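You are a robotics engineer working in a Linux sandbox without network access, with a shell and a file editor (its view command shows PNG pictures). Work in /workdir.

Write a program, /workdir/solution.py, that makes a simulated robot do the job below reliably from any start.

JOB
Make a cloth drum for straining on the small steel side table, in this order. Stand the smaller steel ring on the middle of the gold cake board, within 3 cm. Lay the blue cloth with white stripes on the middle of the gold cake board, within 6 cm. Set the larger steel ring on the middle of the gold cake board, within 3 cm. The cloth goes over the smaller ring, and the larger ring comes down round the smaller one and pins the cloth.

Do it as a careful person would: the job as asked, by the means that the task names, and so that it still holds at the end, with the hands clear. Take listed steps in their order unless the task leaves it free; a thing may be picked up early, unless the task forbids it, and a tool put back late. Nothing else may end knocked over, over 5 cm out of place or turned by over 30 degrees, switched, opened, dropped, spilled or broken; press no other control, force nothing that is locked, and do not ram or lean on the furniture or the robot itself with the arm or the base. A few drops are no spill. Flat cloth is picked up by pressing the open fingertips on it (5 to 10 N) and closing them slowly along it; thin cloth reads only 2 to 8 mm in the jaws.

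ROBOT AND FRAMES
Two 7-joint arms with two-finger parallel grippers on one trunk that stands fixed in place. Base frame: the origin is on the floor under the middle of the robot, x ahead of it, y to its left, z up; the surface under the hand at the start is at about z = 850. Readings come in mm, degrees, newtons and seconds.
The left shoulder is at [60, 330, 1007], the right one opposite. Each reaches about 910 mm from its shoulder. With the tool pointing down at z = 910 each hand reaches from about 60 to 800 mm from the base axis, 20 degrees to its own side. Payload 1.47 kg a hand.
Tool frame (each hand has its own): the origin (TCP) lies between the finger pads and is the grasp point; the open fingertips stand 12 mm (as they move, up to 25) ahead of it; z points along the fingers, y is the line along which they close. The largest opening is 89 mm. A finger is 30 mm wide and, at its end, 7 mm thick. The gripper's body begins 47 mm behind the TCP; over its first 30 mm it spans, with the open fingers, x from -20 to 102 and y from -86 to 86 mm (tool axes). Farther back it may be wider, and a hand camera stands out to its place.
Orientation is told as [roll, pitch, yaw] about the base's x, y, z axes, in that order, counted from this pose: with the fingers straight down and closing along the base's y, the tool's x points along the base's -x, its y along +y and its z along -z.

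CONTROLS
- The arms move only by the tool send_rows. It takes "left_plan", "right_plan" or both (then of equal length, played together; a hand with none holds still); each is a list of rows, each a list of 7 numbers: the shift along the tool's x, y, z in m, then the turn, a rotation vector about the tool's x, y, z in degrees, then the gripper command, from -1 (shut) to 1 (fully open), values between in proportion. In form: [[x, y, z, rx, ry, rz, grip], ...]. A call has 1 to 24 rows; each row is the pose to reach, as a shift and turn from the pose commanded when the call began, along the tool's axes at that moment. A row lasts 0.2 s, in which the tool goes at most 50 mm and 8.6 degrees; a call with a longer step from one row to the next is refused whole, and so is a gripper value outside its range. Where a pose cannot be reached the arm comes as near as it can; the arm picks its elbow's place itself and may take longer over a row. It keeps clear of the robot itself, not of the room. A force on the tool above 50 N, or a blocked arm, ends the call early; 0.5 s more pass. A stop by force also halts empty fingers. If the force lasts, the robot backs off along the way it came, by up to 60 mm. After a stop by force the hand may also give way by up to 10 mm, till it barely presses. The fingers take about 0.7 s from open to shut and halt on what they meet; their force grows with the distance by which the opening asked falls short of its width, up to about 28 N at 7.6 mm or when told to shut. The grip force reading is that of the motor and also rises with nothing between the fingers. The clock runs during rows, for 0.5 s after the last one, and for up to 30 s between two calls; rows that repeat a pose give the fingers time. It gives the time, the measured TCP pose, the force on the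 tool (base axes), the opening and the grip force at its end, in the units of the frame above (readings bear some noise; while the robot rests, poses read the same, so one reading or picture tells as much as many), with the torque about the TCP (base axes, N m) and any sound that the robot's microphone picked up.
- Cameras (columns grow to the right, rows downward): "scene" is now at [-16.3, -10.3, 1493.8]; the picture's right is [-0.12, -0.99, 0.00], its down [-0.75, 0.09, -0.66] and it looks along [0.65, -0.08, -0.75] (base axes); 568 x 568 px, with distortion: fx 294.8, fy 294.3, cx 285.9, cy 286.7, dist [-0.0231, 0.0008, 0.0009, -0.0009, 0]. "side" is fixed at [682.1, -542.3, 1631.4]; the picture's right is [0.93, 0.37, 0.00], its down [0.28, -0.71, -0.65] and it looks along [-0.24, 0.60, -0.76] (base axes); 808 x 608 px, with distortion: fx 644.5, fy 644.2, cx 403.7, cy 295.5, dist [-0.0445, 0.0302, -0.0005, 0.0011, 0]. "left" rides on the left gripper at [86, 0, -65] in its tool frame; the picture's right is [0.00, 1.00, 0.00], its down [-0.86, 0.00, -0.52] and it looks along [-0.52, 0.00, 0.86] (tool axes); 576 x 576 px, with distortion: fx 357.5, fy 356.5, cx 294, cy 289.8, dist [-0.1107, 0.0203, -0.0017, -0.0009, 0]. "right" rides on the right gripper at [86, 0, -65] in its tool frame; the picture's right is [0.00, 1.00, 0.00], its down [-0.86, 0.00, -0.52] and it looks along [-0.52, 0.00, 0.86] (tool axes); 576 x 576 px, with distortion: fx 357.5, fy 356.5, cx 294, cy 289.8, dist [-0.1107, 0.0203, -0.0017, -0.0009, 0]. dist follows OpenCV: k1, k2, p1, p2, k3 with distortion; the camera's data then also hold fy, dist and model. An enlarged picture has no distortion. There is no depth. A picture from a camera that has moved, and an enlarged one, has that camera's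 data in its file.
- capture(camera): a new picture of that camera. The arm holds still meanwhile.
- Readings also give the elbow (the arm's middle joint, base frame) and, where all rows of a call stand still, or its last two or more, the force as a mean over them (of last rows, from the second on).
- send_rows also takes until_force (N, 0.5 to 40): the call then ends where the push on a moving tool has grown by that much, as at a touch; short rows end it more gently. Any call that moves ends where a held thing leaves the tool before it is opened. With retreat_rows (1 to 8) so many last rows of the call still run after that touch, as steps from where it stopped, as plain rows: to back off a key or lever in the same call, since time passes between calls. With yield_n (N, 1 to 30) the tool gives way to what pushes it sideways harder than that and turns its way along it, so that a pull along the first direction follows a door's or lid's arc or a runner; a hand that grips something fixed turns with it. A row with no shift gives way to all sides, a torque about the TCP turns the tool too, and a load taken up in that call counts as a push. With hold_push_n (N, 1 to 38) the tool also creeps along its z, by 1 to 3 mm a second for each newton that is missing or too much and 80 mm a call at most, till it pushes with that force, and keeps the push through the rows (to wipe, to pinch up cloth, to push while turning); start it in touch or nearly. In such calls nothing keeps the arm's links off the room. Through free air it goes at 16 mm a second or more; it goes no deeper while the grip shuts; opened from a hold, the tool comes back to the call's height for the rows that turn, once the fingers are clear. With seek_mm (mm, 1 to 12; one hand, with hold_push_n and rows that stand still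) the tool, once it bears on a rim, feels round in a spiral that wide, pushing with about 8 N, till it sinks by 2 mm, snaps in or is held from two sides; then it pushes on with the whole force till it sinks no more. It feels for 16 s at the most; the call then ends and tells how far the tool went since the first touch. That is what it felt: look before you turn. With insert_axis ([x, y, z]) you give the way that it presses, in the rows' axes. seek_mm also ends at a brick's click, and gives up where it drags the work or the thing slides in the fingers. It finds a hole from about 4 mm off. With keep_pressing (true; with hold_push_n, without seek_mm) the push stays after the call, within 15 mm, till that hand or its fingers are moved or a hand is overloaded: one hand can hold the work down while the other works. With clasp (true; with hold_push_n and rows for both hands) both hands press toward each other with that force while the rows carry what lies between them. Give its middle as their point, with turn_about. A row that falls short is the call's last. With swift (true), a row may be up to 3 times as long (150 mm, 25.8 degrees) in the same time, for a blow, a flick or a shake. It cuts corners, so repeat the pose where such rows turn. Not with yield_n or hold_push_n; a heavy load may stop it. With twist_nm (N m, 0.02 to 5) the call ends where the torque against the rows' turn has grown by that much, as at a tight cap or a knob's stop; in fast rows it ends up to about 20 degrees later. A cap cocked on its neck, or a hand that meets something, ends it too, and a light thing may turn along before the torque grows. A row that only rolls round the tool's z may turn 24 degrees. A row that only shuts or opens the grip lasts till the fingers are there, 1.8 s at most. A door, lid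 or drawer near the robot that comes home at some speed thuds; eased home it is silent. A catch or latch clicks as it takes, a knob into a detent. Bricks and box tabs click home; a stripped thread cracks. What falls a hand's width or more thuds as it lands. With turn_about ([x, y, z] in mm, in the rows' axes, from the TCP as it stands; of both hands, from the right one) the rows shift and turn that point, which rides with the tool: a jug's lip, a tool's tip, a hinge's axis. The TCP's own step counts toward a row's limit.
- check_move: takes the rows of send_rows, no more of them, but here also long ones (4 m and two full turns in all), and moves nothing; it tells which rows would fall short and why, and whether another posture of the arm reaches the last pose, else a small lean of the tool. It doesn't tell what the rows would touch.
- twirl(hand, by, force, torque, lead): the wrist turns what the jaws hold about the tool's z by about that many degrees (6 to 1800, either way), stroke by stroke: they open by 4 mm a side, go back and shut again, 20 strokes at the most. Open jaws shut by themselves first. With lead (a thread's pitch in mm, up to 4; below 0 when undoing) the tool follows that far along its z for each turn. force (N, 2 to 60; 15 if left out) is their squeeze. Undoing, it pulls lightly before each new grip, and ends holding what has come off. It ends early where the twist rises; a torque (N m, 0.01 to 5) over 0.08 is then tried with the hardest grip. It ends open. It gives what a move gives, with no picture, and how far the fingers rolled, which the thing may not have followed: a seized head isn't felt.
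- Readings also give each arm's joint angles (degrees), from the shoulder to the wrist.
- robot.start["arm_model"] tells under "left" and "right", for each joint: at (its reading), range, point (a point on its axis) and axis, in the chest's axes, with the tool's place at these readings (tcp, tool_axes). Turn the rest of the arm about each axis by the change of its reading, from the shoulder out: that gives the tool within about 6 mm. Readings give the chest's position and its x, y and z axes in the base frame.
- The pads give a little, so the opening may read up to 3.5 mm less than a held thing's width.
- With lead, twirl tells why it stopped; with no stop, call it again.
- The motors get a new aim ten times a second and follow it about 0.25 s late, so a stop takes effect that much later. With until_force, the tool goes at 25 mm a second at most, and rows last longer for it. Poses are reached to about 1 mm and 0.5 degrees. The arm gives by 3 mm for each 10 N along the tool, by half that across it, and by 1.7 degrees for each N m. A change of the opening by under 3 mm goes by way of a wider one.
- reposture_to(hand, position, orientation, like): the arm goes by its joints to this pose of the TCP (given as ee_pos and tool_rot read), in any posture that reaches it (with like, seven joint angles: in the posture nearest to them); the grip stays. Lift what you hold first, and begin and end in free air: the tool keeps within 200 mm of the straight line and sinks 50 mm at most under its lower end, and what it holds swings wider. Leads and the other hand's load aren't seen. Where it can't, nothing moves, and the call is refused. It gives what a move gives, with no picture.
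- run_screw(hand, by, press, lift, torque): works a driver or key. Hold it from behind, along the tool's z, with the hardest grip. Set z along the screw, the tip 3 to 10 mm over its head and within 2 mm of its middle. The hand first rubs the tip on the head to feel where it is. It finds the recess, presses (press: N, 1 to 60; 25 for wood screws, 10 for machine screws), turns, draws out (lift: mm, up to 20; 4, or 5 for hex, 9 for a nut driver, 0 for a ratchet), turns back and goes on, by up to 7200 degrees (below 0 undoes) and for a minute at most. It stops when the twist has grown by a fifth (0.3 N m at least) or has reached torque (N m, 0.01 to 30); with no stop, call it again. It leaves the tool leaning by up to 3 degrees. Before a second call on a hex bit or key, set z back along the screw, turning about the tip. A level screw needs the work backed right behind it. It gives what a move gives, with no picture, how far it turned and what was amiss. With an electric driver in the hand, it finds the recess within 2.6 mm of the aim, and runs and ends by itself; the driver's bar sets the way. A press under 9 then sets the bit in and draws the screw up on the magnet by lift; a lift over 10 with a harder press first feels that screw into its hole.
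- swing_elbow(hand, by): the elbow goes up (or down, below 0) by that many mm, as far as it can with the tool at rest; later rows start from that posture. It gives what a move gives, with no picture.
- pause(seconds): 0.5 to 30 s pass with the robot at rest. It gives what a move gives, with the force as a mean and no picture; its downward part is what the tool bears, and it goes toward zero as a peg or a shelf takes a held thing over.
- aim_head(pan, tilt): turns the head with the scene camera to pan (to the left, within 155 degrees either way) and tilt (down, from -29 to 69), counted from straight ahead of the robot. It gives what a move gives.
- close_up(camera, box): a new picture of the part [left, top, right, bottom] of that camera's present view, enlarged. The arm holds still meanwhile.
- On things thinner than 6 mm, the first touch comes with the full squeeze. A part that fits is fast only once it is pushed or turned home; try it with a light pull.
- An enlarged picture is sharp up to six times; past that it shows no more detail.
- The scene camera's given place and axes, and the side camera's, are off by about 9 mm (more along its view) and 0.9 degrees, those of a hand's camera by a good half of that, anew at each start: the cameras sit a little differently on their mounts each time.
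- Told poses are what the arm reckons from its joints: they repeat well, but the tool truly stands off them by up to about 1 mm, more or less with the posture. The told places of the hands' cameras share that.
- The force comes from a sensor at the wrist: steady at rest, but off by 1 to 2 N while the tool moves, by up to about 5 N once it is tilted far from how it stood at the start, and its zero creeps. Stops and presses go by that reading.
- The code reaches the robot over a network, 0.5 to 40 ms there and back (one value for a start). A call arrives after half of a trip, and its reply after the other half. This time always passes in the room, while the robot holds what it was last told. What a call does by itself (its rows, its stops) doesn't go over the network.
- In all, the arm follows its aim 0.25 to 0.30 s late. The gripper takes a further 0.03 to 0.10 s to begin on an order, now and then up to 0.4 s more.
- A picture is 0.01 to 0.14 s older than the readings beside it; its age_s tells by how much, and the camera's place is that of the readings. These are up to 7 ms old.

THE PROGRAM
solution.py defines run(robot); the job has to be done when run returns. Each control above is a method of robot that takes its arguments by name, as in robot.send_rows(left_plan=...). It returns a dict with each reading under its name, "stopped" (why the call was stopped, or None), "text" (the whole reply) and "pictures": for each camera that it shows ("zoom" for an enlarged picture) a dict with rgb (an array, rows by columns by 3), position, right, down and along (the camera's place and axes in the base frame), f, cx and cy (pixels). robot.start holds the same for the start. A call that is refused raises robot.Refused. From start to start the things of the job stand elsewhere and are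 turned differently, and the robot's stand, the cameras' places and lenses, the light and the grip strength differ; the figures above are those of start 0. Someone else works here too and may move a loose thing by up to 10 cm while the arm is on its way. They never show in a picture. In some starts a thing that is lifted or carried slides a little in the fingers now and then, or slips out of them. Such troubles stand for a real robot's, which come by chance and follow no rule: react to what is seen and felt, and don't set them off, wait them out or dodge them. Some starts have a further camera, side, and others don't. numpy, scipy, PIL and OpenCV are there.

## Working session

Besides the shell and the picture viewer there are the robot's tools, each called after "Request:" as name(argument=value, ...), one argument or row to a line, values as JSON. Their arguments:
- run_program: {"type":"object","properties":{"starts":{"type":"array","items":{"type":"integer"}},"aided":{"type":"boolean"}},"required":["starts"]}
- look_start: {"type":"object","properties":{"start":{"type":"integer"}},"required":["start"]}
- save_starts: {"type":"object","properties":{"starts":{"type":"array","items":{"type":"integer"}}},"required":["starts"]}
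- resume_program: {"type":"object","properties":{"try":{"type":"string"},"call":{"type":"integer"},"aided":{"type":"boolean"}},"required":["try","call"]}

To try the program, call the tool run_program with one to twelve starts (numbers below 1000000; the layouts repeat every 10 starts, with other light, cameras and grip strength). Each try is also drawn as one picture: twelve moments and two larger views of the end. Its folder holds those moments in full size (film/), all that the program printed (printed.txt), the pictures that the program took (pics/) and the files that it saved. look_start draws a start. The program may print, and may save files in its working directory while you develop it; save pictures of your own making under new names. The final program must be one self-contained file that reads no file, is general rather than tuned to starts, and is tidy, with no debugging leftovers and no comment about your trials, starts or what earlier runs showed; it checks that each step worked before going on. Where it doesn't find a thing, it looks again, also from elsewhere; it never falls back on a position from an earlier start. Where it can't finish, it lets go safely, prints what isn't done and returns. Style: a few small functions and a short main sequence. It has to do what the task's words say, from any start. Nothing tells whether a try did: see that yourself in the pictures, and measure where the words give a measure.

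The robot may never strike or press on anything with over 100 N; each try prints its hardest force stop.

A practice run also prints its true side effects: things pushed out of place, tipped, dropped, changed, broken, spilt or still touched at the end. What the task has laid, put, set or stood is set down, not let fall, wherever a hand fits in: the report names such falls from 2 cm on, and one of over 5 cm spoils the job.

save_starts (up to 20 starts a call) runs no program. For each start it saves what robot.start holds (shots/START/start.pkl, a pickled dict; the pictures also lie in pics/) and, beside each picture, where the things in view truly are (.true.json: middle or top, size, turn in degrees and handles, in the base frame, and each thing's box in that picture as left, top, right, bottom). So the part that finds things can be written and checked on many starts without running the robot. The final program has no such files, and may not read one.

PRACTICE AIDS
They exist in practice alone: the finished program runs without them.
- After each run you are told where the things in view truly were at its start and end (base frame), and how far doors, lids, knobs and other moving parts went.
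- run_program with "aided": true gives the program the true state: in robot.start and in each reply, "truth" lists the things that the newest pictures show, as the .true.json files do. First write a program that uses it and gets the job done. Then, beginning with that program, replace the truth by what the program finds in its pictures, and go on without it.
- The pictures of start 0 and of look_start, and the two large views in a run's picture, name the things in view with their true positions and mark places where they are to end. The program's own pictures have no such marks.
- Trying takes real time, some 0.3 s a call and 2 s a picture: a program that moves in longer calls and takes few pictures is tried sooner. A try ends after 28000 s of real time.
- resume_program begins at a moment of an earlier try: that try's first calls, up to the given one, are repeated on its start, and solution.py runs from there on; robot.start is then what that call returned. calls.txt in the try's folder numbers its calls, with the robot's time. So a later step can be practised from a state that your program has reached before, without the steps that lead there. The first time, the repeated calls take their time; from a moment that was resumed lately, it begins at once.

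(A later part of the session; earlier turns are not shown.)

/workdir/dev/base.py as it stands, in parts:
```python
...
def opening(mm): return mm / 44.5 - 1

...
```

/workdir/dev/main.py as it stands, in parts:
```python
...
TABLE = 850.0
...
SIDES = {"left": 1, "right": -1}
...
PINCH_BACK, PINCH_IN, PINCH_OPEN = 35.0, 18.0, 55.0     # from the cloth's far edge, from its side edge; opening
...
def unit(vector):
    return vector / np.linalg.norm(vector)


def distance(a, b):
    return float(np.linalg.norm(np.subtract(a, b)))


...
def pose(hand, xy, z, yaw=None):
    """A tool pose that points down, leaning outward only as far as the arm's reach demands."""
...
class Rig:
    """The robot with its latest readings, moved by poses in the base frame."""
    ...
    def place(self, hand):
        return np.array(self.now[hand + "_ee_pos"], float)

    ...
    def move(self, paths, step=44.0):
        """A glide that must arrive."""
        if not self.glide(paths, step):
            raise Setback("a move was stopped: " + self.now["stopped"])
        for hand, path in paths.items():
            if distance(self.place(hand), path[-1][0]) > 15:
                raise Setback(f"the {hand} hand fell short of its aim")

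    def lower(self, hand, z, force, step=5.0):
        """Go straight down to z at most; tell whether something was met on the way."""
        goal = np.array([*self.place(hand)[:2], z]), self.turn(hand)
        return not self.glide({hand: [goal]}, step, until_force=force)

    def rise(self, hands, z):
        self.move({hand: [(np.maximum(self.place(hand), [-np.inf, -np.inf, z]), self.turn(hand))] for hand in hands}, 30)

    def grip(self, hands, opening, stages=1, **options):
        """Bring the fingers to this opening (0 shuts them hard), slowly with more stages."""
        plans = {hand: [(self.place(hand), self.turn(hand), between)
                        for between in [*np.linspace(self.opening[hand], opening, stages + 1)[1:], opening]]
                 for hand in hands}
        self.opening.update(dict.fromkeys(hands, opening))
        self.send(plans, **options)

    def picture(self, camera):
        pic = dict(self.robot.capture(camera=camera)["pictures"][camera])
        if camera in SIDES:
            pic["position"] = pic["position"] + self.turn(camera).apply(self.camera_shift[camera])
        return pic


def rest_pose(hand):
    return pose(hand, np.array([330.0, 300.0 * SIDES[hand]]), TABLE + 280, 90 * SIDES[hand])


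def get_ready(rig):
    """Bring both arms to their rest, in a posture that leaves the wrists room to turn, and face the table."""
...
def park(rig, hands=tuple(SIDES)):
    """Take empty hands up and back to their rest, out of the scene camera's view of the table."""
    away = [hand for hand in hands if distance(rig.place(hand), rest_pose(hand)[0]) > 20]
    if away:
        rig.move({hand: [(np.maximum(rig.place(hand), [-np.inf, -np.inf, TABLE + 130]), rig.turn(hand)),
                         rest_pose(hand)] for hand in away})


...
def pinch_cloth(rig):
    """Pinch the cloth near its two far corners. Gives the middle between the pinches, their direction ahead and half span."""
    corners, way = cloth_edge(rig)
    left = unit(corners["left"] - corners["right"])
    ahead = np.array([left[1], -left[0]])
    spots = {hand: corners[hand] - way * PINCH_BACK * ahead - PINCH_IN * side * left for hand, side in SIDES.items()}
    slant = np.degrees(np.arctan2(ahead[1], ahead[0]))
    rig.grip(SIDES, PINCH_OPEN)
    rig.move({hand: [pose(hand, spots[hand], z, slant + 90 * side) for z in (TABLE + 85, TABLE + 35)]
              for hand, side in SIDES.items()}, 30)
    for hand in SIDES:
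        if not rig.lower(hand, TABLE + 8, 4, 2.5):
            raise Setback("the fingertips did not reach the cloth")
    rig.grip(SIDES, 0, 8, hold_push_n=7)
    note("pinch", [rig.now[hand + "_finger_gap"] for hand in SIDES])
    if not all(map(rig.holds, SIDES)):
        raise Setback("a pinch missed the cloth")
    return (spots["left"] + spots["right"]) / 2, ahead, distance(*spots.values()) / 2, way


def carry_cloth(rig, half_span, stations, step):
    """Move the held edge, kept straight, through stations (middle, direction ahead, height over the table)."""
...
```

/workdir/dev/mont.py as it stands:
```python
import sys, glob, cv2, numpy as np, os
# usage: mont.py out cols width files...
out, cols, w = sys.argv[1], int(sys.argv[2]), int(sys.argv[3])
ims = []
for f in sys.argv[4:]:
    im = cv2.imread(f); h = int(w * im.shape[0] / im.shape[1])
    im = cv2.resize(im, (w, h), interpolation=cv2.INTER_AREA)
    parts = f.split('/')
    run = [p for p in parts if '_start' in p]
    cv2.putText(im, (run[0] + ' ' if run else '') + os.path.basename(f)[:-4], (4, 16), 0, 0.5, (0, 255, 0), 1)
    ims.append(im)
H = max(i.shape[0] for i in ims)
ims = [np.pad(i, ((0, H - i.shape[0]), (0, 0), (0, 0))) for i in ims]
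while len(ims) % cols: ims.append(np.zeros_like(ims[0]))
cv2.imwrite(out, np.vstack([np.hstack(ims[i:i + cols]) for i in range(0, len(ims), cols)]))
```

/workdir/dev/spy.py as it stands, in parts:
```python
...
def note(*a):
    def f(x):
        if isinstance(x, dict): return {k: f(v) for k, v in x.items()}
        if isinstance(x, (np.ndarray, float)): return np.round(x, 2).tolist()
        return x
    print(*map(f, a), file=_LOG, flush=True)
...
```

```bash
cd /workdir && sed -n '/corners -/,$p' runs/007_start1/log.txt | cut -c1-230 | head -40; echo ======; sed -n '/^laid/,$p' runs/007_start12/log.txt | cut -c1-200
```

```text
corners -1 {'left': [332.0, -90.0], 'right': [336.0, -374.0]} {'left': [342.0, -86.0], 'right': [350.0, -376.0]}
#46 t=70.0 send_rows  L[352.8, -109.8, 988.9] g54.7 Fz0.0 R[355.7, -354.0, 990.1] g54.7 Fz0.0 
#47 t=72.0 send_rows  L[377.8, -102.7, 885.2] g54.7 Fz0.0 R[384.2, -357.2, 884.8] g54.7 Fz0.4 
#48 t=74.2 send_rows {'until_force': 4} L[378.0, -103.0, 874.0] g54.7 Fz0.8 STOP stopped in row 8 (left hand): the force on the tool changed by as much as was asked; the commanded pose now li
#49 t=76.3 send_rows {'until_force': 4} R[385.0, -357.2, 873.6] g54.7 Fz1.2 STOP stopped in row 8 (right hand): the force on the tool changed by as much as was asked; the commanded pose now l
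#50 t=89.7 send_rows {'hold_push_n': 7} L[378.5, -104.5, 876.4] g7.2 Fz6.8 R[386.0, -356.5, 877.8] g2.9 Fz7.1 
      ~ cloth -> [482.0, -230.0, 853.0] 0.87 [[366.0, -75.0, 851.0], [377.0, -375.0, 851.0], [624.0, -380.0, 851.0], [622.0, -77.0, 851.0]]
pinch [7.2, 2.9]
#51 t=93.3 send_rows  L[416.3, -101.3, 1176.5] g0.0 Fz0.2 R[424.0, -358.1, 1175.9] g2.5 Fz0.1 STOP stopped in row 16 (left hand): the held thing left the tool; the commanded pose is now the measured one
      ~ cloth -> [425.0, -356.0, 992.0] 0.16 [[388.0, -328.0, 911.0], [419.0, -375.0, 1142.0], [499.0, -395.0, 925.0], [430.0, -439.0, 832.0]]
#52 t=94.4 send_rows  L[416.2, -101.6, 1176.2] g19.9 Fz-0.6 
      ~ cloth -> [432.0, -342.0, 991.0] 0.16 [[415.0, -295.0, 914.0], [419.0, -376.0, 1143.0], [437.0, -421.0, 916.0], [400.0, -397.0, 851.0]]
#53 t=97.6 send_rows  L[329.6, 299.9, 1129.6] g19.9 Fz0.0 
#54 t=103.0 send_rows {'until_force': 4} R[424.1, -358.1, 1062.5] g2.5 Fz0.0 
      ~ cloth -> [441.0, -335.0, 904.0] 0.2 [[439.0, -301.0, 866.0], [419.0, -376.0, 1029.0], [424.0, -412.0, 853.0], [402.0, -400.0, 851.0]]
#55 t=108.3 send_rows {'until_force': 4} R[424.8, -358.6, 944.7] g2.5 Fz0.1 
      ~ cloth -> [444.0, -334.0, 868.0] 0.21 [[438.0, -291.0, 868.0], [419.0, -376.0, 911.0], [423.0, -413.0, 853.0], [402.0, -400.0, 851.0]]
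#56 t=111.7 send_rows {'until_force': 4} R[423.9, -358.6, 885.3] g2.5 Fz1.9 
      ~ cloth -> [445.0, -333.0, 860.0] 0.2 [[438.0, -291.0, 866.0], [415.0, -376.0, 862.0], [422.0, -413.0, 854.0], [402.0, -399.0, 851.0]]
#57 t=113.0 send_rows  R[423.8, -358.4, 884.7] g19.6 Fz0.7 
#58 t=115.7 send_rows  R[330.1, -300.3, 1129.5] g19.6 Fz0.1 
#63 t=119.6 send_rows  L[379.4, 80.1, 1169.8] g19.9 Fz0.1 
#65 t=122.0 send_rows  L[560.2, 79.9, 1169.4] g19.9 Fz-0.1 
#67 t=125.5 send_rows  L[329.5, 300.1, 1130.6] g19.9 Fz-0.1 
#68 t=129.0 send_rows  R[379.7, -80.0, 1170.8] g19.6 Fz0.0 
#70 t=131.2 send_rows  R[560.3, -80.5, 1170.7] g19.6 Fz0.2 
#72 t=134.7 send_rows  R[328.6, -298.5, 1128.8] g19.6 Fz0.1 
#77 t=138.6 send_rows  L[380.7, 80.0, 1170.2] g19.9 Fz-0.3 
#79 t=140.8 send_rows  L[559.5, 79.8, 1169.6] g19.9 Fz0.2 
#81 t=144.3 send_rows  L[330.2, 300.9, 1130.2] g19.9 Fz-0.2 
#82 t=147.8 send_rows  R[381.1, -80.2, 1169.1] g19.6 Fz0.0 
#84 t=150.1 send_rows  R[560.2, -80.5, 1170.0] g19.6 Fz0.1 
#86 t=153.5 send_rows  R[329.9, -300.1, 1131.5] g19.6 Fz0.2 
#91 t=157.3 send_rows  L[380.5, 79.9, 1169.3] g19.9 Fz-0.1 
#93 t=159.6 send_rows  L[560.1, 80.3, 1170.5] g19.9 Fz-0.4 
#95 t=163.0 send_rows  L[330.4, 300.2, 1130.7] g19.9 Fz-0.1 
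#96 t=166.6 send_rows  R[379.6, -79.6, 1168.8] g19.6 Fz0.1 
#98 t=168.8 send_rows  R[560.0, -80.3, 1171.0] g19.6 Fz-0.2 
#100 t=172.2 send_rows  R[329.0, -299.5, 1129.4] g19.6 Fz-0.2 
Traceback (most recent call last):
======
laid [-4.16, 5.04] [-136.0, -138.0] [120.0, 144.0] 58568
#59 t=111.5 send_rows  L[329.8, 300.3, 1130.1] g40.0 Fz0.2 
find large ring [790.0, -166.0] 0.47
#62 t=115.8 send_rows  R[701.8, -183.5, 1021.0] g39.1 Fz-0.2 
find large ring [795.0, -179.0] 0.56
#64 t=117.2 send_rows  R[701.7, -183.8, 1021.3] g43.2 Fz-0.3 
#65 t=118.8 send_rows  R[710.1, -196.5, 939.9] g43.2 Fz-0.2 
#66 t=121.7 send_rows {'until_force': 6} R[710.3, -196.6, 895.0] g43.2 Fz-0.2 
#67 t=123.1 send_rows  R[701.4, -198.3, 894.9] g43.2 Fz-0.3 
#68 t=124.6 send_rows  R[701.6, -198.4, 895.1] g6.0 Fz0.0 
      ~ large -> [787.0, -181.0, 875.0] 0 
#69 t=126.4 send_rows  R[701.1, -198.1, 984.0] g0.0 Fz-0.4 
      ~ large -> [762.0, -182.0, 878.0] 1 
#70 t=127.3 send_rows  R[697.8, -196.9, 982.7] g0.0 Fz-0.4 STOP stopped in row 2 (right hand): the held thing left the tool; the commanded pose is now the measured one
      ~ large -> [763.0, -182.0, 875.0] 0 
#71 t=128.4 send_rows  R[697.9, -196.8, 983.0] g19.9 Fz-0.2 
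#72 t=131.6 send_rows  R[329.7, -298.4, 1130.3] g19.9 Fz-0.3 
find large ring [758.0, -168.0] 0.4
#75 t=135.9 send_rows  R[670.5, -188.2, 1021.1] g19.9 Fz-0.1 
find large ring [764.5, -181.0] 0.56
#77 t=137.5 send_rows  R[670.6, -188.2, 1020.9] g43.9 Fz-0.3 
#78 t=139.0 send_rows  R[679.6, -199.3, 940.2] g43.9 Fz-0.2 
#79 t=142.2 send_rows {'until_force': 6} R[679.7, -199.2, 894.4] g43.9 Fz-0.1 
#80 t=143.7 send_rows  R[679.6, -199.2, 895.6] g5.2 Fz-0.1 
#81 t=145.5 send_rows  R[679.0, -198.7, 983.1] g0.0 Fz-0.2 
      ~ large -> [749.0, -184.0, 875.0] 0 
#82 t=146.3 send_rows  R[678.4, -199.1, 982.3] g0.0 Fz-0.3 STOP stopped in row 2 (right hand): the held thing left the tool; the commanded pose is now the measured one
#83 t=147.4 send_rows  R[678.1, -198.4, 982.5] g19.9 Fz-0.5 
#84 t=150.4 send_rows  R[330.5, -299.4, 1129.7] g19.9 Fz-0.5 
find large ring [744.0, -170.0] 0.43
#87 t=154.3 send_rows  R[655.9, -191.1, 1019.9] g19.9 Fz-0.4 
find large ring [749.0, -181.5] 0.55
#89 t=156.1 send_rows  R[655.8, -191.3, 1019.6] g43.9 Fz-0.5 
#90 t=157.6 send_rows  R[664.0, -199.8, 940.2] g43.9 Fz-0.4 
#91 t=160.8 send_rows {'until_force': 6} R[664.7, -199.8, 895.1] g43.9 Fz-0.4 
#92 t=162.3 send_rows  R[664.6, -199.9, 895.1] g5.2 Fz-0.3 
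#93 t=164.1 send_rows  R[663.6, -199.7, 982.5] g5.2 Fz-2.9 
      ~ large -> [749.0, -183.0, 961.0] 1 
#94 t=168.2 send_rows  R[328.1, 54.9, 981.3] g3.6 Fz-2.4 
      ~ large -> [379.0, 125.0, 959.0] 1 
#95 t=173.6 send_rows {'until_force': 6} R[328.4, 55.5, 901.9] g3.6 Fz-0.4 STOP stopped in row 24 (right hand): the force on the tool changed by as much as was asked; the commanded pose now 
      ~ cloth -> [381.0, 135.0, 869.0] 0.63 [[256.0, 273.0, 851.0], [252.0, 21.0, 851.0], [463.0, -9.0, 851.0], [471.0, 275.0, 851.0]]
      ~ large -> [380.0, 126.0, 881.0] 1 
bears 6.9 3.6 [0.1, 0.2, -0.4]
#96 t=174.8 send_rows  R[328.1, 55.3, 901.1] g18.0 Fz-0.3 
      ~ large -> [380.0, 126.0, 880.0] 0 
#97 t=176.3 send_rows  R[328.2, 55.3, 960.0] g18.0 Fz-0.7 
#98 t=178.2 send_rows  R[378.7, 126.5, 1059.7] g18.0 Fz-0.4 
find large ring on the cloth [381.5, 127.5] 0.61
#100 t=181.7 send_rows  R[328.8, -299.7, 1131.6] g18.0 Fz-0.3 
```

View /workdir/runs/007_start1/film.png

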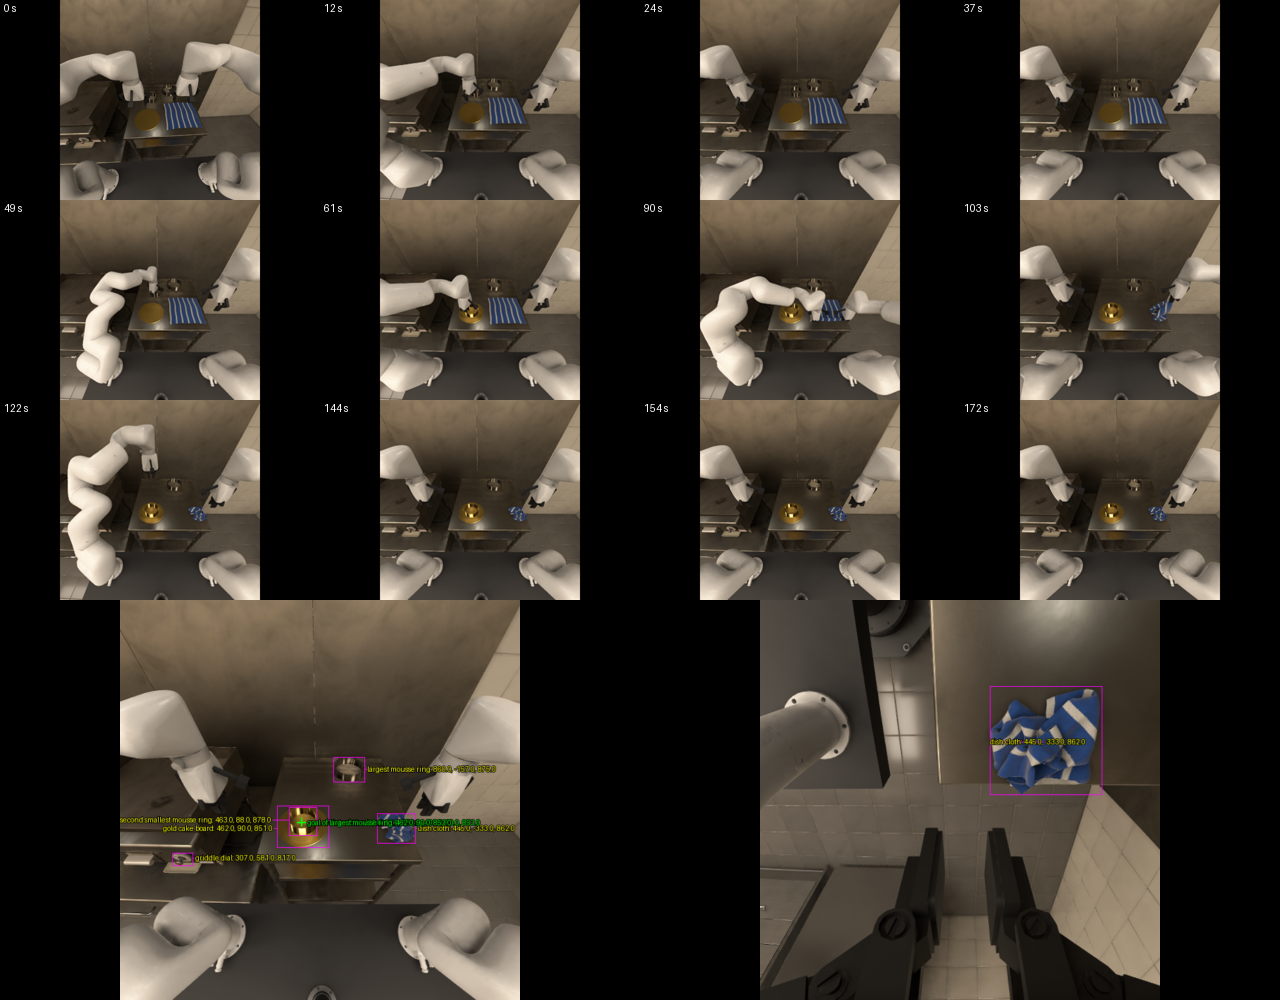

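```bash
cd /workdir && sed -n '48,55p' runs/007_start1/calls.txt | cut -c1-200; grep -n "shift" runs/007_start1/log.txt; grep -h "pinch\|laid" runs/007_*/log.txt; cd dev; cat > x1.py <<'EOF'


def _run(robot):
    rig = Rig(robot)
    rig.opening.update(left=0, right=0)
    L, R = rig.place("left")[:2], rig.place("right")[:2]
    held, half = (L + R) / 2, distance(L, R) / 2 - 5
    left = unit(L - R); ahead = np.array([left[1], -left[0]])
    for h in (60, 130, 200, 270, 340):
        carry_cloth(rig, half, [(held + ahead * h / 9, ahead, h)], 25)
        rig.picture("scene")
    rig.now = robot.pause(seconds=5)
    note([rig.now[h + "_finger_gap"] for h in SIDES])
EOF
cat main.py spy.py x1.py > ../solution.py
```

```text
48 74.2 s send_rows
49 76.3 s send_rows
50 89.7 s send_rows
51 93.3 s send_rows
52 94.4 s send_rows
53 97.6 s send_rows
54 103.0 s send_rows
55 108.3 s send_rows
21:shift [-7.84, 3.64] [-7.41, 0.4]
pinch [7.2, 2.9]
    held, ahead, half_span, way = pinch_cloth(rig)
  File "solution.py", line 390, in pinch_cloth
pinch [2.5, 8.0]
laid [-3.39, -0.28] [-138.0, -138.0] [126.0, 146.0] 60948
pinch [3.1, 8.4]
laid [-4.16, 5.04] [-136.0, -138.0] [120.0, 144.0] 58568
pinch [2.9, 8.1]
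laid [-4.65, 7.53] [-134.0, -132.0] [116.0, 150.0] 59164
pinch [8.0, 3.2]
laid [-10.42, 1.13] [-146.0, -140.0] [112.0, 154.0] 61828
pinch [2.4, 8.0]
laid [-6.54, -1.26] [-146.0, -140.0] [116.0, 146.0] 60992
pinch [8.0, 2.4]
laid [14.0, -13.14] [-108.0, -150.0] [140.0, 148.0] 59416
pinch [2.9, 8.5]
laid [-3.12, 2.65] [-134.0, -148.0] [122.0, 144.0] 59192
```

Request:
resume_program(
  try="007_start1",
  call=50,
  aided=true,
)

```text
start 1: the program ran to its end; ended at 104 s after 11 calls; force stops 0; side effects: dish cloth is still touched; picture: runs/008_start1/film.png
truly, at the start (base frame, mm): second smallest mousse ring middle [723.0, 57.0, 875.0], turned 99.0 degrees; gold cake board face top [462.0, 90.0, 853.0], turned -158.0 degrees; dish cloth middle [501.0, -226.0, 851.0], its own corners [[340.0, -73.0, 851.0], [348.0, -376.0, 851.0], [652.0, -373.0, 851.0], [644.0, -71.0, 851.0]], 100% lying open; largest mousse ring middle [860.0, -157.0, 875.0], turned -144.0 degrees; gold cake board middle [462.0, 90.0, 851.0], turned -158.0 degrees
truly, at the end (base frame, mm): second smallest mousse ring middle [463.0, 88.0, 878.0], turned 92.0 degrees; gold cake board face top [462.0, 90.0, 853.0], turned -158.0 degrees; dish cloth middle [422.0, -233.0, 1062.0], its own corners [[416.0, -80.0, 1156.0], [418.0, -367.0, 1157.0], [442.0, -385.0, 927.0], [442.0, -88.0, 919.0]], 11% lying open; largest mousse ring middle [860.0, -157.0, 875.0], turned -144.0 degrees; gold cake board middle [462.0, 90.0, 851.0], turned -158.0 degrees
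truly, parts that move: griddle dial turns from 0 (shut) to 260 (open) degrees: 0 at the start, 0 to 0 on the way, 0 at the end
```

```bash
cd /workdir && cat runs/008_start1/log.txt | cut -c1-200; ls runs/008_start1/pics
```

```text
#0 t=89.7 start  
      ~ small -> [463.0, 88.0, 878.0] 0 
      ~ cloth -> [482.0, -230.0, 853.0] 0.87 [[366.0, -75.0, 851.0], [377.0, -375.0, 851.0], [624.0, -380.0, 851.0], [622.0, -77.0, 851.0]]
      ~ large -> [860.0, -157.0, 875.0] 0 
      ~ board -> [462.0, 90.0, 851.0] 0 
#1 t=91.2 send_rows  L[385.2, -108.4, 905.0] g2.5 Fz-0.3 R[391.4, -351.8, 905.5] g2.5 Fz0.0 
      ~ cloth -> [483.0, -230.0, 859.0] 0.85 [[382.0, -78.0, 873.0], [386.0, -369.0, 872.0], [624.0, -380.0, 851.0], [622.0, -78.0, 851.0]]
#3 t=93.2 send_rows  L[392.5, -108.4, 980.1] g2.5 Fz-0.2 R[401.0, -351.3, 980.2] g2.5 Fz0.1 
      ~ cloth -> [460.0, -231.0, 889.0] 0.68 [[389.0, -78.0, 949.0], [396.0, -369.0, 947.0], [584.0, -382.0, 851.0], [581.0, -79.0, 851.0]]
#5 t=95.1 send_rows  L[401.8, -110.0, 1049.8] g2.5 Fz-0.2 R[407.6, -351.2, 1049.7] g2.5 Fz0.2 
      ~ cloth -> [427.0, -234.0, 932.0] 0.41 [[399.0, -79.0, 1018.0], [403.0, -369.0, 1016.0], [510.0, -387.0, 851.0], [510.0, -84.0, 851.0]]
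#7 t=96.8 send_rows  L[408.4, -108.7, 1119.8] g2.5 Fz-0.3 R[415.7, -351.0, 1119.9] g2.5 Fz-0.1 
      ~ cloth -> [413.0, -233.0, 992.0] 0.11 [[405.0, -78.0, 1088.0], [410.0, -369.0, 1087.0], [438.0, -384.0, 857.0], [423.0, -87.0, 851.0]]
#9 t=98.7 send_rows  L[417.1, -107.8, 1190.2] g2.5 Fz-0.3 R[423.6, -349.2, 1190.0] g2.5 Fz0.1 
      ~ cloth -> [423.0, -233.0, 1062.0] 0.11 [[416.0, -80.0, 1156.0], [418.0, -367.0, 1157.0], [444.0, -385.0, 927.0], [443.0, -87.0, 919.0]]
#11 t=104.2 pause {'seconds': 5} 
[2.5, 2.5]
066_scene.json
066_scene.png
068_scene.json
068_scene.png
070_scene.json
070_scene.png
072_scene.json
072_scene.png
074_scene.json
074_scene.png
```

```bash
cd /workdir/dev; cat > x1.py <<'EOF'


def _run(robot):
    rig = Rig(robot)
    rig.opening.update(left=0, right=0)
    corners = {'left': np.array([342.0, -86.0]), 'right': np.array([350.0, -376.0])}
    left = unit(corners["left"] - corners["right"]); ahead = np.array([left[1], -left[0]])
    spots = {hand: corners[hand] + PINCH_BACK * ahead - PINCH_IN * side * left for hand, side in SIDES.items()}
    held, half = (spots["left"] + spots["right"]) / 2, distance(*spots.values()) / 2
    back = 40 * ahead
    half -= SLACK
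    carry_cloth(rig, half, [(held, ahead, 60), (held + 0.6 * back, ahead, 240), (held + back, ahead, 340)], 25)
    rig.picture("scene")
    rig.now = robot.pause(seconds=3)
    note([rig.now[h + "_finger_gap"] for h in SIDES])
SLACK = 6
EOF
cat main.py spy.py x1.py > ../solution.py; cd ..; for s in 7 4 8 10 12 13 19; do grep -A6 "^pinch" runs/007_start$s/log.txt | grep "^pinch\|^#" | grep -o "pinch.*\|g[0-9.]* " | tr '\n' ' '; echo; done
```

```text
pinch [8.0, 2.4] g8.0  g2.4  g8.0  g2.4  g8.0  g2.4  
pinch [2.4, 8.0] g2.4  g8.4  g2.4  g8.4  g2.4  g8.4  
pinch [2.9, 8.5] g2.9  g8.5  g2.9  g8.5  g2.9  g8.5  
pinch [2.5, 8.0] g2.5  g8.0  g2.5  g8.0  g2.5  g8.0  
pinch [3.1, 8.4] g3.1  g8.4  g3.1  g8.4  g3.1  g8.4  
pinch [2.9, 8.1] g2.9  g8.1  g2.9  g8.1  g2.9  g8.1  
pinch [8.0, 3.2] g8.0  g3.2  g8.0  g3.2  g8.0  g3.2  
```

Request:
resume_program(
  try="007_start1",
  call=50,
  aided=true,
)

```text
start 1: the program ran to its end; ended at 97 s after 3 calls; force stops 0; side effects: dish cloth is still touched; picture: runs/009_start1/film.png
truly, at the start (base frame, mm): second smallest mousse ring middle [723.0, 57.0, 875.0], turned 99.0 degrees; gold cake board face top [462.0, 90.0, 853.0], turned -158.0 degrees; dish cloth middle [501.0, -226.0, 851.0], its own corners [[340.0, -73.0, 851.0], [348.0, -376.0, 851.0], [652.0, -373.0, 851.0], [644.0, -71.0, 851.0]], 100% lying open; largest mousse ring middle [860.0, -157.0, 875.0], turned -144.0 degrees; gold cake board middle [462.0, 90.0, 851.0], turned -158.0 degrees
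truly, at the end (base frame, mm): second smallest mousse ring middle [463.0, 88.0, 878.0], turned 92.0 degrees; gold cake board face top [462.0, 90.0, 853.0], turned -158.0 degrees; dish cloth middle [424.0, -235.0, 1057.0], its own corners [[415.0, -79.0, 1151.0], [420.0, -369.0, 1152.0], [412.0, -391.0, 922.0], [433.0, -91.0, 911.0]], 10% lying open; largest mousse ring middle [860.0, -157.0, 875.0], turned -144.0 degrees; gold cake board middle [462.0, 90.0, 851.0], turned -158.0 degrees
```

```bash
cd /workdir && cat runs/009_start1/log.txt | cut -c1-200
```

```text
#0 t=89.7 start  
      ~ small -> [463.0, 88.0, 878.0] 0 
      ~ cloth -> [482.0, -230.0, 853.0] 0.87 [[366.0, -75.0, 851.0], [377.0, -375.0, 851.0], [624.0, -380.0, 851.0], [622.0, -77.0, 851.0]]
      ~ large -> [860.0, -157.0, 875.0] 0 
      ~ board -> [462.0, 90.0, 851.0] 0 
#1 t=93.4 send_rows  L[418.1, -107.5, 1184.9] g2.5 Fz-0.7 R[425.2, -352.0, 1185.4] g2.5 Fz0.0 
      ~ cloth -> [423.0, -235.0, 1057.0] 0.1 [[415.0, -79.0, 1151.0], [420.0, -369.0, 1152.0], [396.0, -388.0, 923.0], [430.0, -90.0, 912.0]]
#3 t=97.0 pause {'seconds': 3} 
[2.5, 2.5]
```

```bash
cd /workdir/dev; cat > x1.py <<'EOF'


def _run(robot):
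    rig = Rig(robot)
    rig.opening.update(left=0, right=0)
    corners = {'left': np.array([342.0, -86.0]), 'right': np.array([350.0, -376.0])}
    left = unit(corners["left"] - corners["right"]); ahead = np.array([left[1], -left[0]])
    spots = {hand: corners[hand] + PINCH_BACK * ahead - PINCH_IN * side * left for hand, side in SIDES.items()}
    held, half = (spots["left"] + spots["right"]) / 2, distance(*spots.values()) / 2
    back = 40 * ahead
    for h in SIDES: robot.close_up(camera=h, box=[190, 300, 400, 510])
    for hh in (45, 100, 170, 240, 340):
        carry_cloth(rig, half, [(held, ahead, hh)], 25)
        if hh in (45, 170):
            for h in SIDES: robot.close_up(camera=h, box=[190, 300, 400, 510])
    rig.now = robot.pause(seconds=3)
    note([rig.now[h + "_finger_gap"] for h in SIDES])
EOF
cat main.py spy.py x1.py > ../solution.py
```

```text
(no output)
```

Request:
resume_program(
  try="007_start1",
  call=50,
  aided=true,
)

```text
start 1: the program ran to its end; ended at 103 s after 12 calls; force stops 0; side effects: dish cloth is still touched; picture: runs/010_start1/film.png
truly, at the start (base frame, mm): second smallest mousse ring middle [723.0, 57.0, 875.0], turned 99.0 degrees; gold cake board face top [462.0, 90.0, 853.0], turned -158.0 degrees; dish cloth middle [501.0, -226.0, 851.0], its own corners [[340.0, -73.0, 851.0], [348.0, -376.0, 851.0], [652.0, -373.0, 851.0], [644.0, -71.0, 851.0]], 100% lying open; largest mousse ring middle [860.0, -157.0, 875.0], turned -144.0 degrees; gold cake board middle [462.0, 90.0, 851.0], turned -158.0 degrees
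truly, at the end (base frame, mm): second smallest mousse ring middle [463.0, 88.0, 878.0], turned 92.0 degrees; gold cake board face top [462.0, 90.0, 853.0], turned -158.0 degrees; dish cloth middle [382.0, -235.0, 1062.0], its own corners [[371.0, -75.0, 1158.0], [380.0, -375.0, 1156.0], [380.0, -391.0, 925.0], [383.0, -89.0, 914.0]], 7% lying open; largest mousse ring middle [860.0, -157.0, 875.0], turned -144.0 degrees; gold cake board middle [462.0, 90.0, 851.0], turned -158.0 degrees
```

```bash
cd /workdir && grep -v "~" runs/010_start1/log.txt | cut -c1-200; python3 dev/mont.py view/m.png 3 380 runs/010_start1/pics/*zoom.png
```

```text
#0 t=89.7 start  
#3 t=91.1 send_rows  L[377.2, -101.8, 889.8] g7.2 Fz-0.2 R[383.4, -357.5, 891.0] g2.5 Fz-0.1 
#6 t=93.0 send_rows  L[377.3, -102.4, 950.3] g7.2 Fz-0.4 R[384.3, -357.1, 950.1] g2.5 Fz-0.1 
#7 t=94.7 send_rows  L[377.1, -103.0, 1019.8] g7.2 Fz-0.2 R[384.1, -357.4, 1019.8] g2.5 Fz0.0 
#10 t=97.1 send_rows  L[377.6, -104.0, 1089.4] g2.5 Fz-0.5 R[384.3, -357.0, 1089.9] g2.5 Fz0.0 
#11 t=99.3 send_rows  L[377.0, -102.0, 1190.1] g2.5 Fz-0.3 R[384.9, -357.8, 1189.5] g2.5 Fz-0.1 
#12 t=102.8 pause {'seconds': 3} 
[2.5, 2.5]
```

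View /workdir/view/m.png

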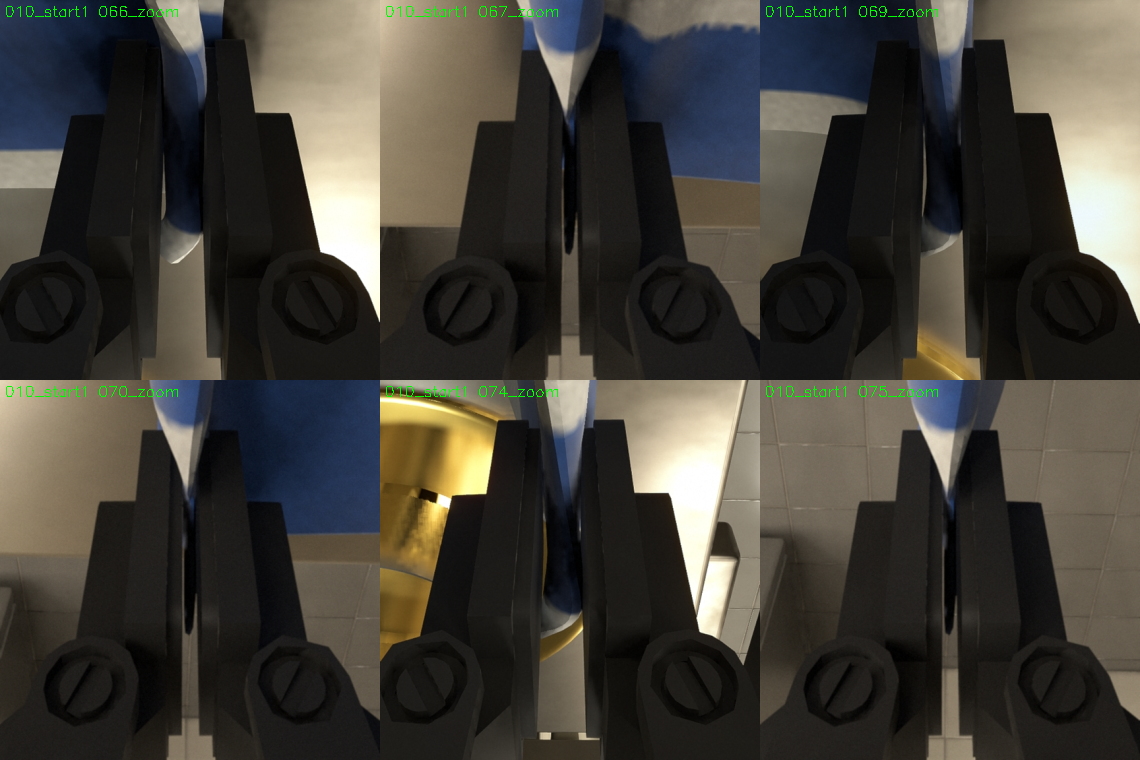

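```bash
cd /workdir/dev; sed -i 's|ahead, distance(\*spots.values()) / 2, way|ahead, distance(*spots.values()) / 2 - 5, way|' main.py; cat > x2.py <<'EOF'


def _run(robot):
    rig = Rig(robot)
    get_ready(rig)
    rng = np.random.default_rng(int(abs(robot.start["left_ee_pos"][0] * 10 + robot.start["pictures"]["scene"]["f"] * 100)))
    held, ahead, half_span, way = pinch_cloth(rig)
    back = -ahead * (170 if way > 0 else -40)
    carry_cloth(rig, half_span, [(held, ahead, 60), (held + 0.6 * back, ahead, 240), (held + back, ahead, 340)], 25)
    lost = ["left", "right"][rng.integers(2)]
    hand = "left" if lost == "right" else "right"
    rig.grip([lost], 30)
    park(rig, [lost])
    mid = held - way * 115 * ahead
    yaw = 90 * SIDES[hand]
    y = mid[1] + 20
    rig.move({hand: [pose(hand, rig.place(hand)[:2], TABLE + 430, yaw)]}, 25)
    rig.move({hand: [pose(hand, np.array([mid[0] - 170 * way, y]), TABLE + 430, yaw)]}, 25)
    rig.picture("scene")
    rig.move({hand: [pose(hand, np.array([mid[0] + x * way, y]), TABLE + z, yaw) for x, z in ((-170, 380), (-60, 290), (60, 170), (130, 80), (150, 38))]}, 18)
    rig.grip([hand], 40, 2)
    rig.rise([hand], TABLE + 130)
    park(rig)
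    rig.move({"right": [pose("right", np.array([mid[0], y]), TABLE + 300, -90)]})
    rig.picture("right")
    note("hand", hand, way)
EOF
cat main.py spy.py x2.py > ../solution.py
```

```text
(no output)
```

Request:
run_program(
  starts=[0,1,2,5,7,9],
  aided=true,
)

```text
start 0: the program ran to its end; ended at 54 s after 27 calls; force stops 0; side effects: none; picture: runs/011_start0/film.png
truly, at the start (base frame, mm): second smallest mousse ring middle [680.0, 130.0, 875.0], turned -90.0 degrees; gold cake board face top [465.0, 131.0, 853.0], turned 16.0 degrees; dish cloth middle [451.0, -176.0, 851.0], its own corners [[290.0, -23.0, 851.0], [298.0, -326.0, 851.0], [602.0, -323.0, 851.0], [594.0, -21.0, 851.0]], 100% lying open; largest mousse ring middle [757.0, -65.0, 875.0], turned 106.0 degrees; gold cake board middle [465.0, 131.0, 851.0], turned 16.0 degrees
truly, at the end (base frame, mm): second smallest mousse ring middle [680.0, 130.0, 875.0], turned -90.0 degrees; gold cake board face top [465.0, 131.0, 853.0], turned 16.0 degrees; dish cloth middle [463.0, -191.0, 862.0], its own corners [[452.0, -87.0, 851.0], [267.0, -168.0, 855.0], [388.0, -219.0, 865.0], [612.0, -140.0, 851.0]], 52% lying open; largest mousse ring middle [757.0, -65.0, 875.0], turned 106.0 degrees; gold cake board middle [465.0, 131.0, 851.0], turned 16.0 degrees

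start 1: the program ran to its end; ended at 55 s after 27 calls; force stops 0; side effects: none; picture: runs/011_start1/film.png
truly, at the start (base frame, mm): second smallest mousse ring middle [723.0, 57.0, 875.0], turned 99.0 degrees; gold cake board face top [462.0, 90.0, 853.0], turned -158.0 degrees; dish cloth middle [501.0, -226.0, 851.0], its own corners [[340.0, -73.0, 851.0], [348.0, -376.0, 851.0], [652.0, -373.0, 851.0], [644.0, -71.0, 851.0]], 100% lying open; largest mousse ring middle [860.0, -157.0, 875.0], turned -144.0 degrees; gold cake board middle [462.0, 90.0, 851.0], turned -158.0 degrees
truly, at the end (base frame, mm): second smallest mousse ring middle [723.0, 57.0, 875.0], turned 99.0 degrees; gold cake board face top [462.0, 90.0, 853.0], turned -158.0 degrees; dish cloth middle [480.0, -195.0, 858.0], its own corners [[477.0, -153.0, 851.0], [312.0, -234.0, 851.0], [568.0, -242.0, 857.0], [631.0, -226.0, 852.0]], 36% lying open; largest mousse ring middle [860.0, -157.0, 875.0], turned -144.0 degrees; gold cake board middle [462.0, 90.0, 851.0], turned -158.0 degrees; griddle dial middle [307.0, 581.0, 817.0], turned to 0.0 degrees (shut 0.0, open 260.0)
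truly, parts that move: griddle dial turns from 0 (shut) to 260 (open) degrees: 0 at the start, 0 to 0 on the way, 0 at the end

start 2: the program ran to its end; ended at 64 s after 27 calls; force stops 0; side effects: none; picture: runs/011_start2/film.png
truly, at the start (base frame, mm): second smallest mousse ring middle [623.0, 127.0, 875.0], turned -73.0 degrees; gold cake board face top [375.0, 125.0, 853.0], turned 175.0 degrees; dish cloth middle [451.0, -176.0, 851.0], its own corners [[290.0, -23.0, 851.0], [298.0, -326.0, 851.0], [602.0, -323.0, 851.0], [594.0, -21.0, 851.0]], 100% lying open; largest mousse ring middle [795.0, -180.0, 875.0], turned -171.0 degrees; griddle dial middle [257.0, 631.0, 817.0], turned to 0.0 degrees (shut 0.0, open 260.0); gold cake board middle [375.0, 125.0, 851.0], turned 175.0 degrees
truly, at the end (base frame, mm): second smallest mousse ring middle [623.0, 127.0, 875.0], turned -73.0 degrees; gold cake board face top [375.0, 125.0, 853.0], turned 175.0 degrees; dish cloth middle [463.0, -146.0, 858.0], its own corners [[295.0, -160.0, 858.0], [436.0, -209.0, 851.0], [612.0, -170.0, 851.0], [390.0, -109.0, 853.0]], 33% lying open; largest mousse ring middle [795.0, -180.0, 875.0], turned -171.0 degrees; gold cake board middle [375.0, 125.0, 851.0], turned 175.0 degrees
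truly, parts that move: griddle dial turns from 0 (shut) to 260 (open) degrees: 0 at the start, 0 to 0 on the way, 0 at the end

start 5: the program ran to its end; ended at 43 s after 21 calls; force stops 1, the hardest at 58 N; side effects: dish cloth is still touched; picture: runs/011_start5/film.png
truly, at the start (base frame, mm): second smallest mousse ring middle [585.0, 65.0, 875.0], turned 179.0 degrees; gold cake board face top [348.0, 130.0, 853.0], turned -95.0 degrees; dish cloth middle [401.0, -176.0, 851.0], its own corners [[240.0, -23.0, 851.0], [248.0, -326.0, 851.0], [552.0, -323.0, 851.0], [544.0, -21.0, 851.0]], 100% lying open; largest mousse ring middle [816.0, -219.0, 875.0], turned -131.0 degrees; gold cake board middle [348.0, 130.0, 851.0], turned -95.0 degrees
truly, at the end (base frame, mm): second smallest mousse ring middle [585.0, 65.0, 875.0], turned 179.0 degrees; gold cake board face top [348.0, 130.0, 853.0], turned -95.0 degrees; dish cloth middle [341.0, -197.0, 938.0], its own corners [[343.0, -119.0, 851.0], [207.0, -148.0, 856.0], [373.0, -207.0, 853.0], [391.0, -156.0, 1079.0]], 22% lying open; largest mousse ring middle [816.0, -219.0, 875.0], turned -131.0 degrees; gold cake board middle [348.0, 130.0, 851.0], turned -95.0 degrees
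EXC Setback('a move was stopped: stopped in row 19 (left hand): the force on the tool passed its limit at 58 N (the readings are from after the stop) (hand on the other arm); the commanded pose is now the

start 7: the program ran to its end; ended at 37 s after 19 calls; force stops 0; side effects: dish cloth is still touched; picture: runs/011_start7/film.png
truly, at the start (base frame, mm): second smallest mousse ring middle [749.0, 80.0, 875.0], turned -53.0 degrees; gold cake board face top [480.0, 80.0, 853.0], turned -90.0 degrees; dish cloth middle [501.0, -226.0, 851.0], its own corners [[340.0, -73.0, 851.0], [348.0, -376.0, 851.0], [652.0, -373.0, 851.0], [644.0, -71.0, 851.0]], 100% lying open; largest mousse ring middle [864.0, -226.0, 875.0], turned 166.0 degrees; gold cake board middle [480.0, 80.0, 851.0], turned -90.0 degrees
truly, at the end (base frame, mm): second smallest mousse ring middle [749.0, 80.0, 875.0], turned -53.0 degrees; gold cake board face top [480.0, 80.0, 853.0], turned -90.0 degrees; dish cloth middle [502.0, -168.0, 1106.0], its own corners [[508.0, -125.0, 1249.0], [463.0, -152.0, 1035.0], [502.0, -146.0, 918.0], [507.0, -118.0, 1030.0]], 11% lying open; largest mousse ring middle [864.0, -226.0, 875.0], turned 166.0 degrees
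truly, parts that move: griddle dial turns from 0 (shut) to 260 (open) degrees: 0 at the start, 0 to 0 on the way, 0 at the end
EXC Setback('the left hand fell short of its aim')

start 9: the program ran to its end; ended at 55 s after 27 calls; force stops 0; side effects: none; picture: runs/011_start9/film.png
truly, at the start (base frame, mm): second smallest mousse ring middle [623.0, 67.0, 875.0], turned -7.0 degrees; gold cake board face top [408.0, 121.0, 853.0], turned -90.0 degrees; dish cloth middle [401.0, -176.0, 851.0], its own corners [[240.0, -23.0, 851.0], [248.0, -326.0, 851.0], [552.0, -323.0, 851.0], [544.0, -21.0, 851.0]], 100% lying open; largest mousse ring middle [820.0, 28.0, 875.0], turned -96.0 degrees; gold cake board middle [408.0, 121.0, 851.0], turned -90.0 degrees
truly, at the end (base frame, mm): second smallest mousse ring middle [623.0, 67.0, 875.0], turned -7.0 degrees; gold cake board face top [408.0, 121.0, 853.0], turned -90.0 degrees; dish cloth middle [399.0, -157.0, 859.0], its own corners [[200.0, -182.0, 852.0], [365.0, -226.0, 851.0], [546.0, -177.0, 851.0], [372.0, -104.0, 851.0]], 40% lying open; largest mousse ring middle [820.0, 28.0, 875.0], turned -96.0 degrees; gold cake board middle [408.0, 121.0, 851.0], turned -90.0 degrees
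```

```bash
cd /workdir && for d in runs/011_*; do grep "^hand\|^pinch" $d/log.txt | tr '\n' ' '; echo; done; python3 dev/mont.py view/m.png 3 420 $(for d in runs/011_*; do ls $d/pics/*right.png | tail -1; done); python3 dev/mont.py view/m2.png 3 420 $(for d in runs/011_*; do ls $d/pics/*scene.png | tail -1; done)
```

```text
pinch [2.4, 8.4] hand left 1 
pinch [8.0, 8.0] hand right -1 
pinch [2.4, 7.2] hand right 1 
pinch [8.1, 3.1] 
pinch [2.8, 8.4] 
pinch [8.1, 8.4] hand right 1 
```

View /workdir/view/m.png

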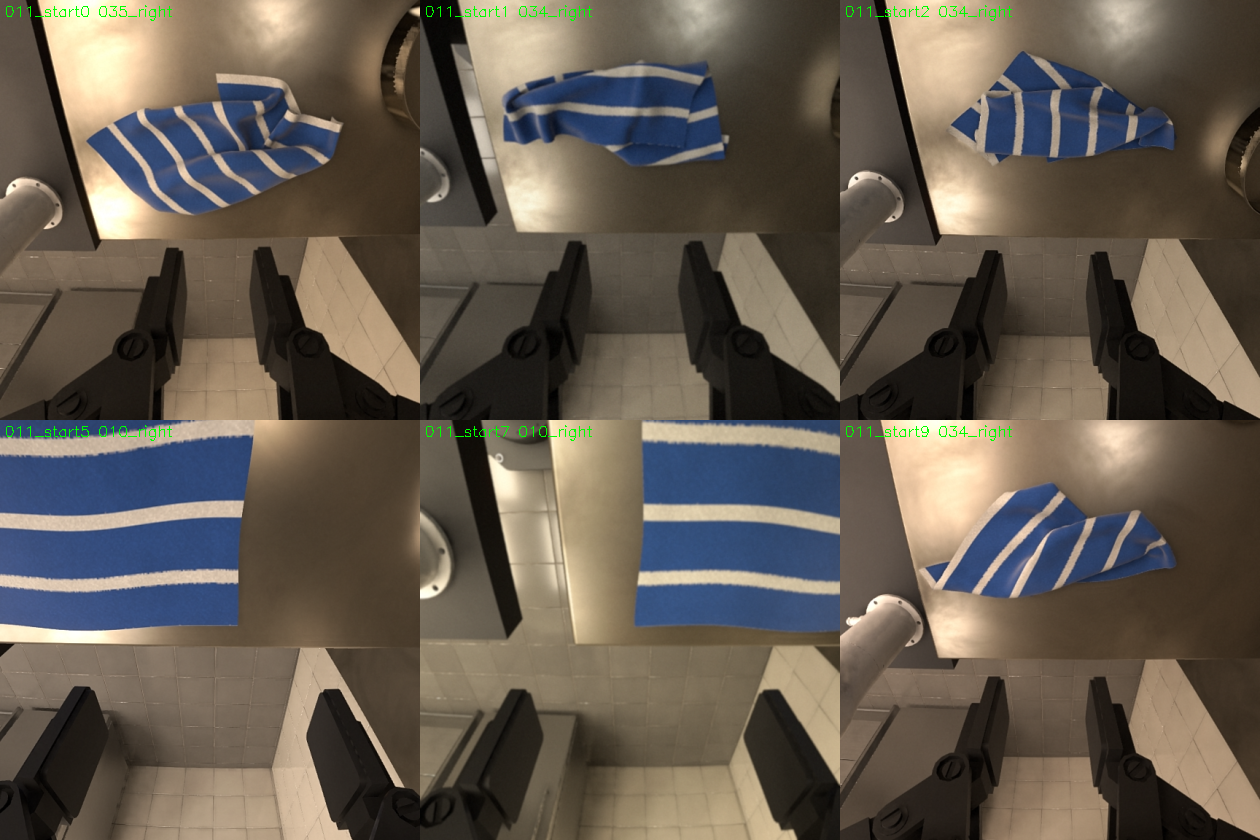

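View /workdir/view/m2.png

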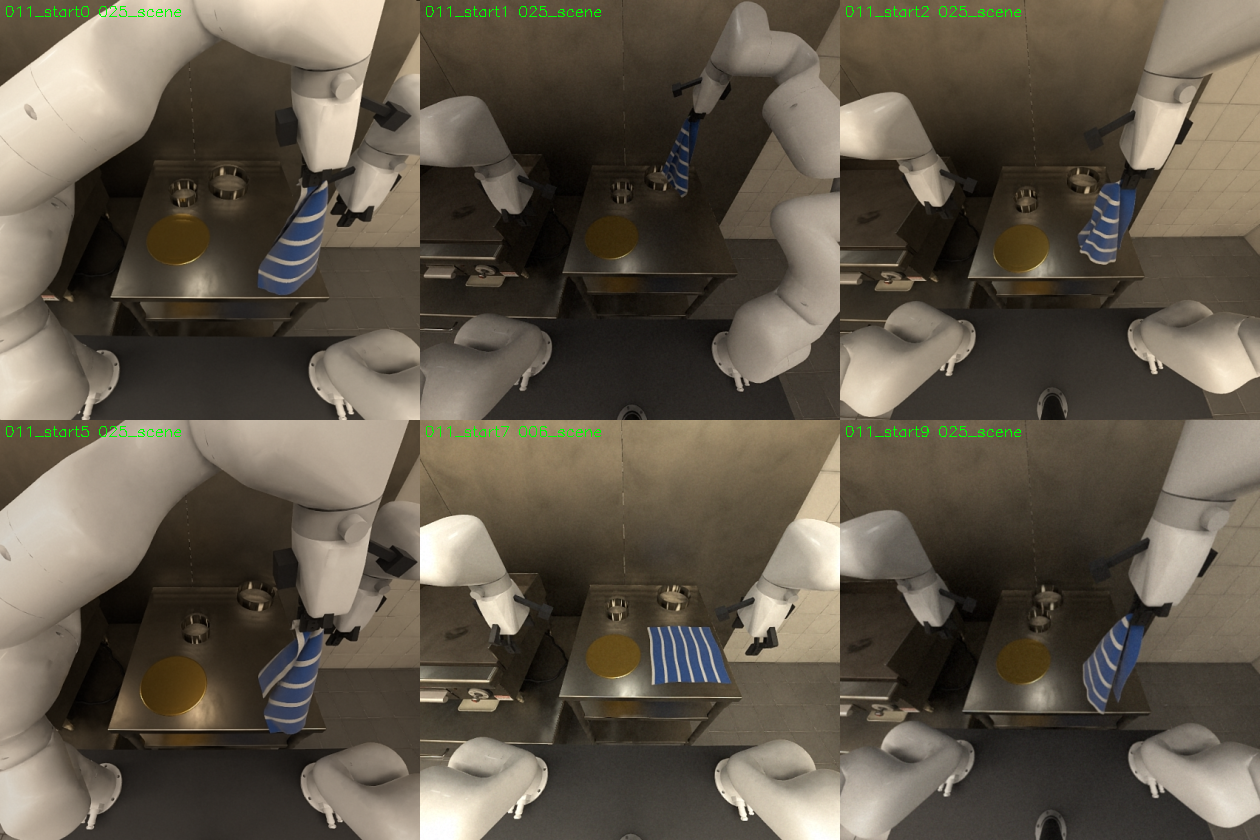

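```bash
cd /workdir/dev; sed -i 's|np.array(\[330.0, 300.0 \* SIDES\[hand\]\]), TABLE + 280|np.array([310.0, 430.0 * SIDES[hand]]), TABLE + 290|' main.py; grep -n "def rest_pose" -A2 main.py; cat main.py spy.py > ../solution.py
cat > rep.py <<'EOF'
import sys, glob, re, json, numpy as np
for d in sorted(glob.glob(f"/workdir/runs/{sys.argv[1]}_*"), key=lambda d: int(d.split("start")[1])):
    L = open(d + "/log.txt").read().split("\n")
    ev = []
    for l in L:
        if l.startswith(("pinch", "laid", "bears")): ev.append(" ".join(l.split()[:3]))
        if "STOP" in l and "as was asked" not in l: ev.append("<" + " ".join(l.split()[:2]) + " " + l.split("STOP")[1][15:75] + ">")
        if "sound" in l.lower(): ev.append("SOUND")
    print(d.split("start")[1], "|", "; ".join(ev))
EOF
```

```text
146:def rest_pose(hand):
147-    return pose(hand, np.array([310.0, 430.0 * SIDES[hand]]), TABLE + 290, 90 * SIDES[hand])
148-
```

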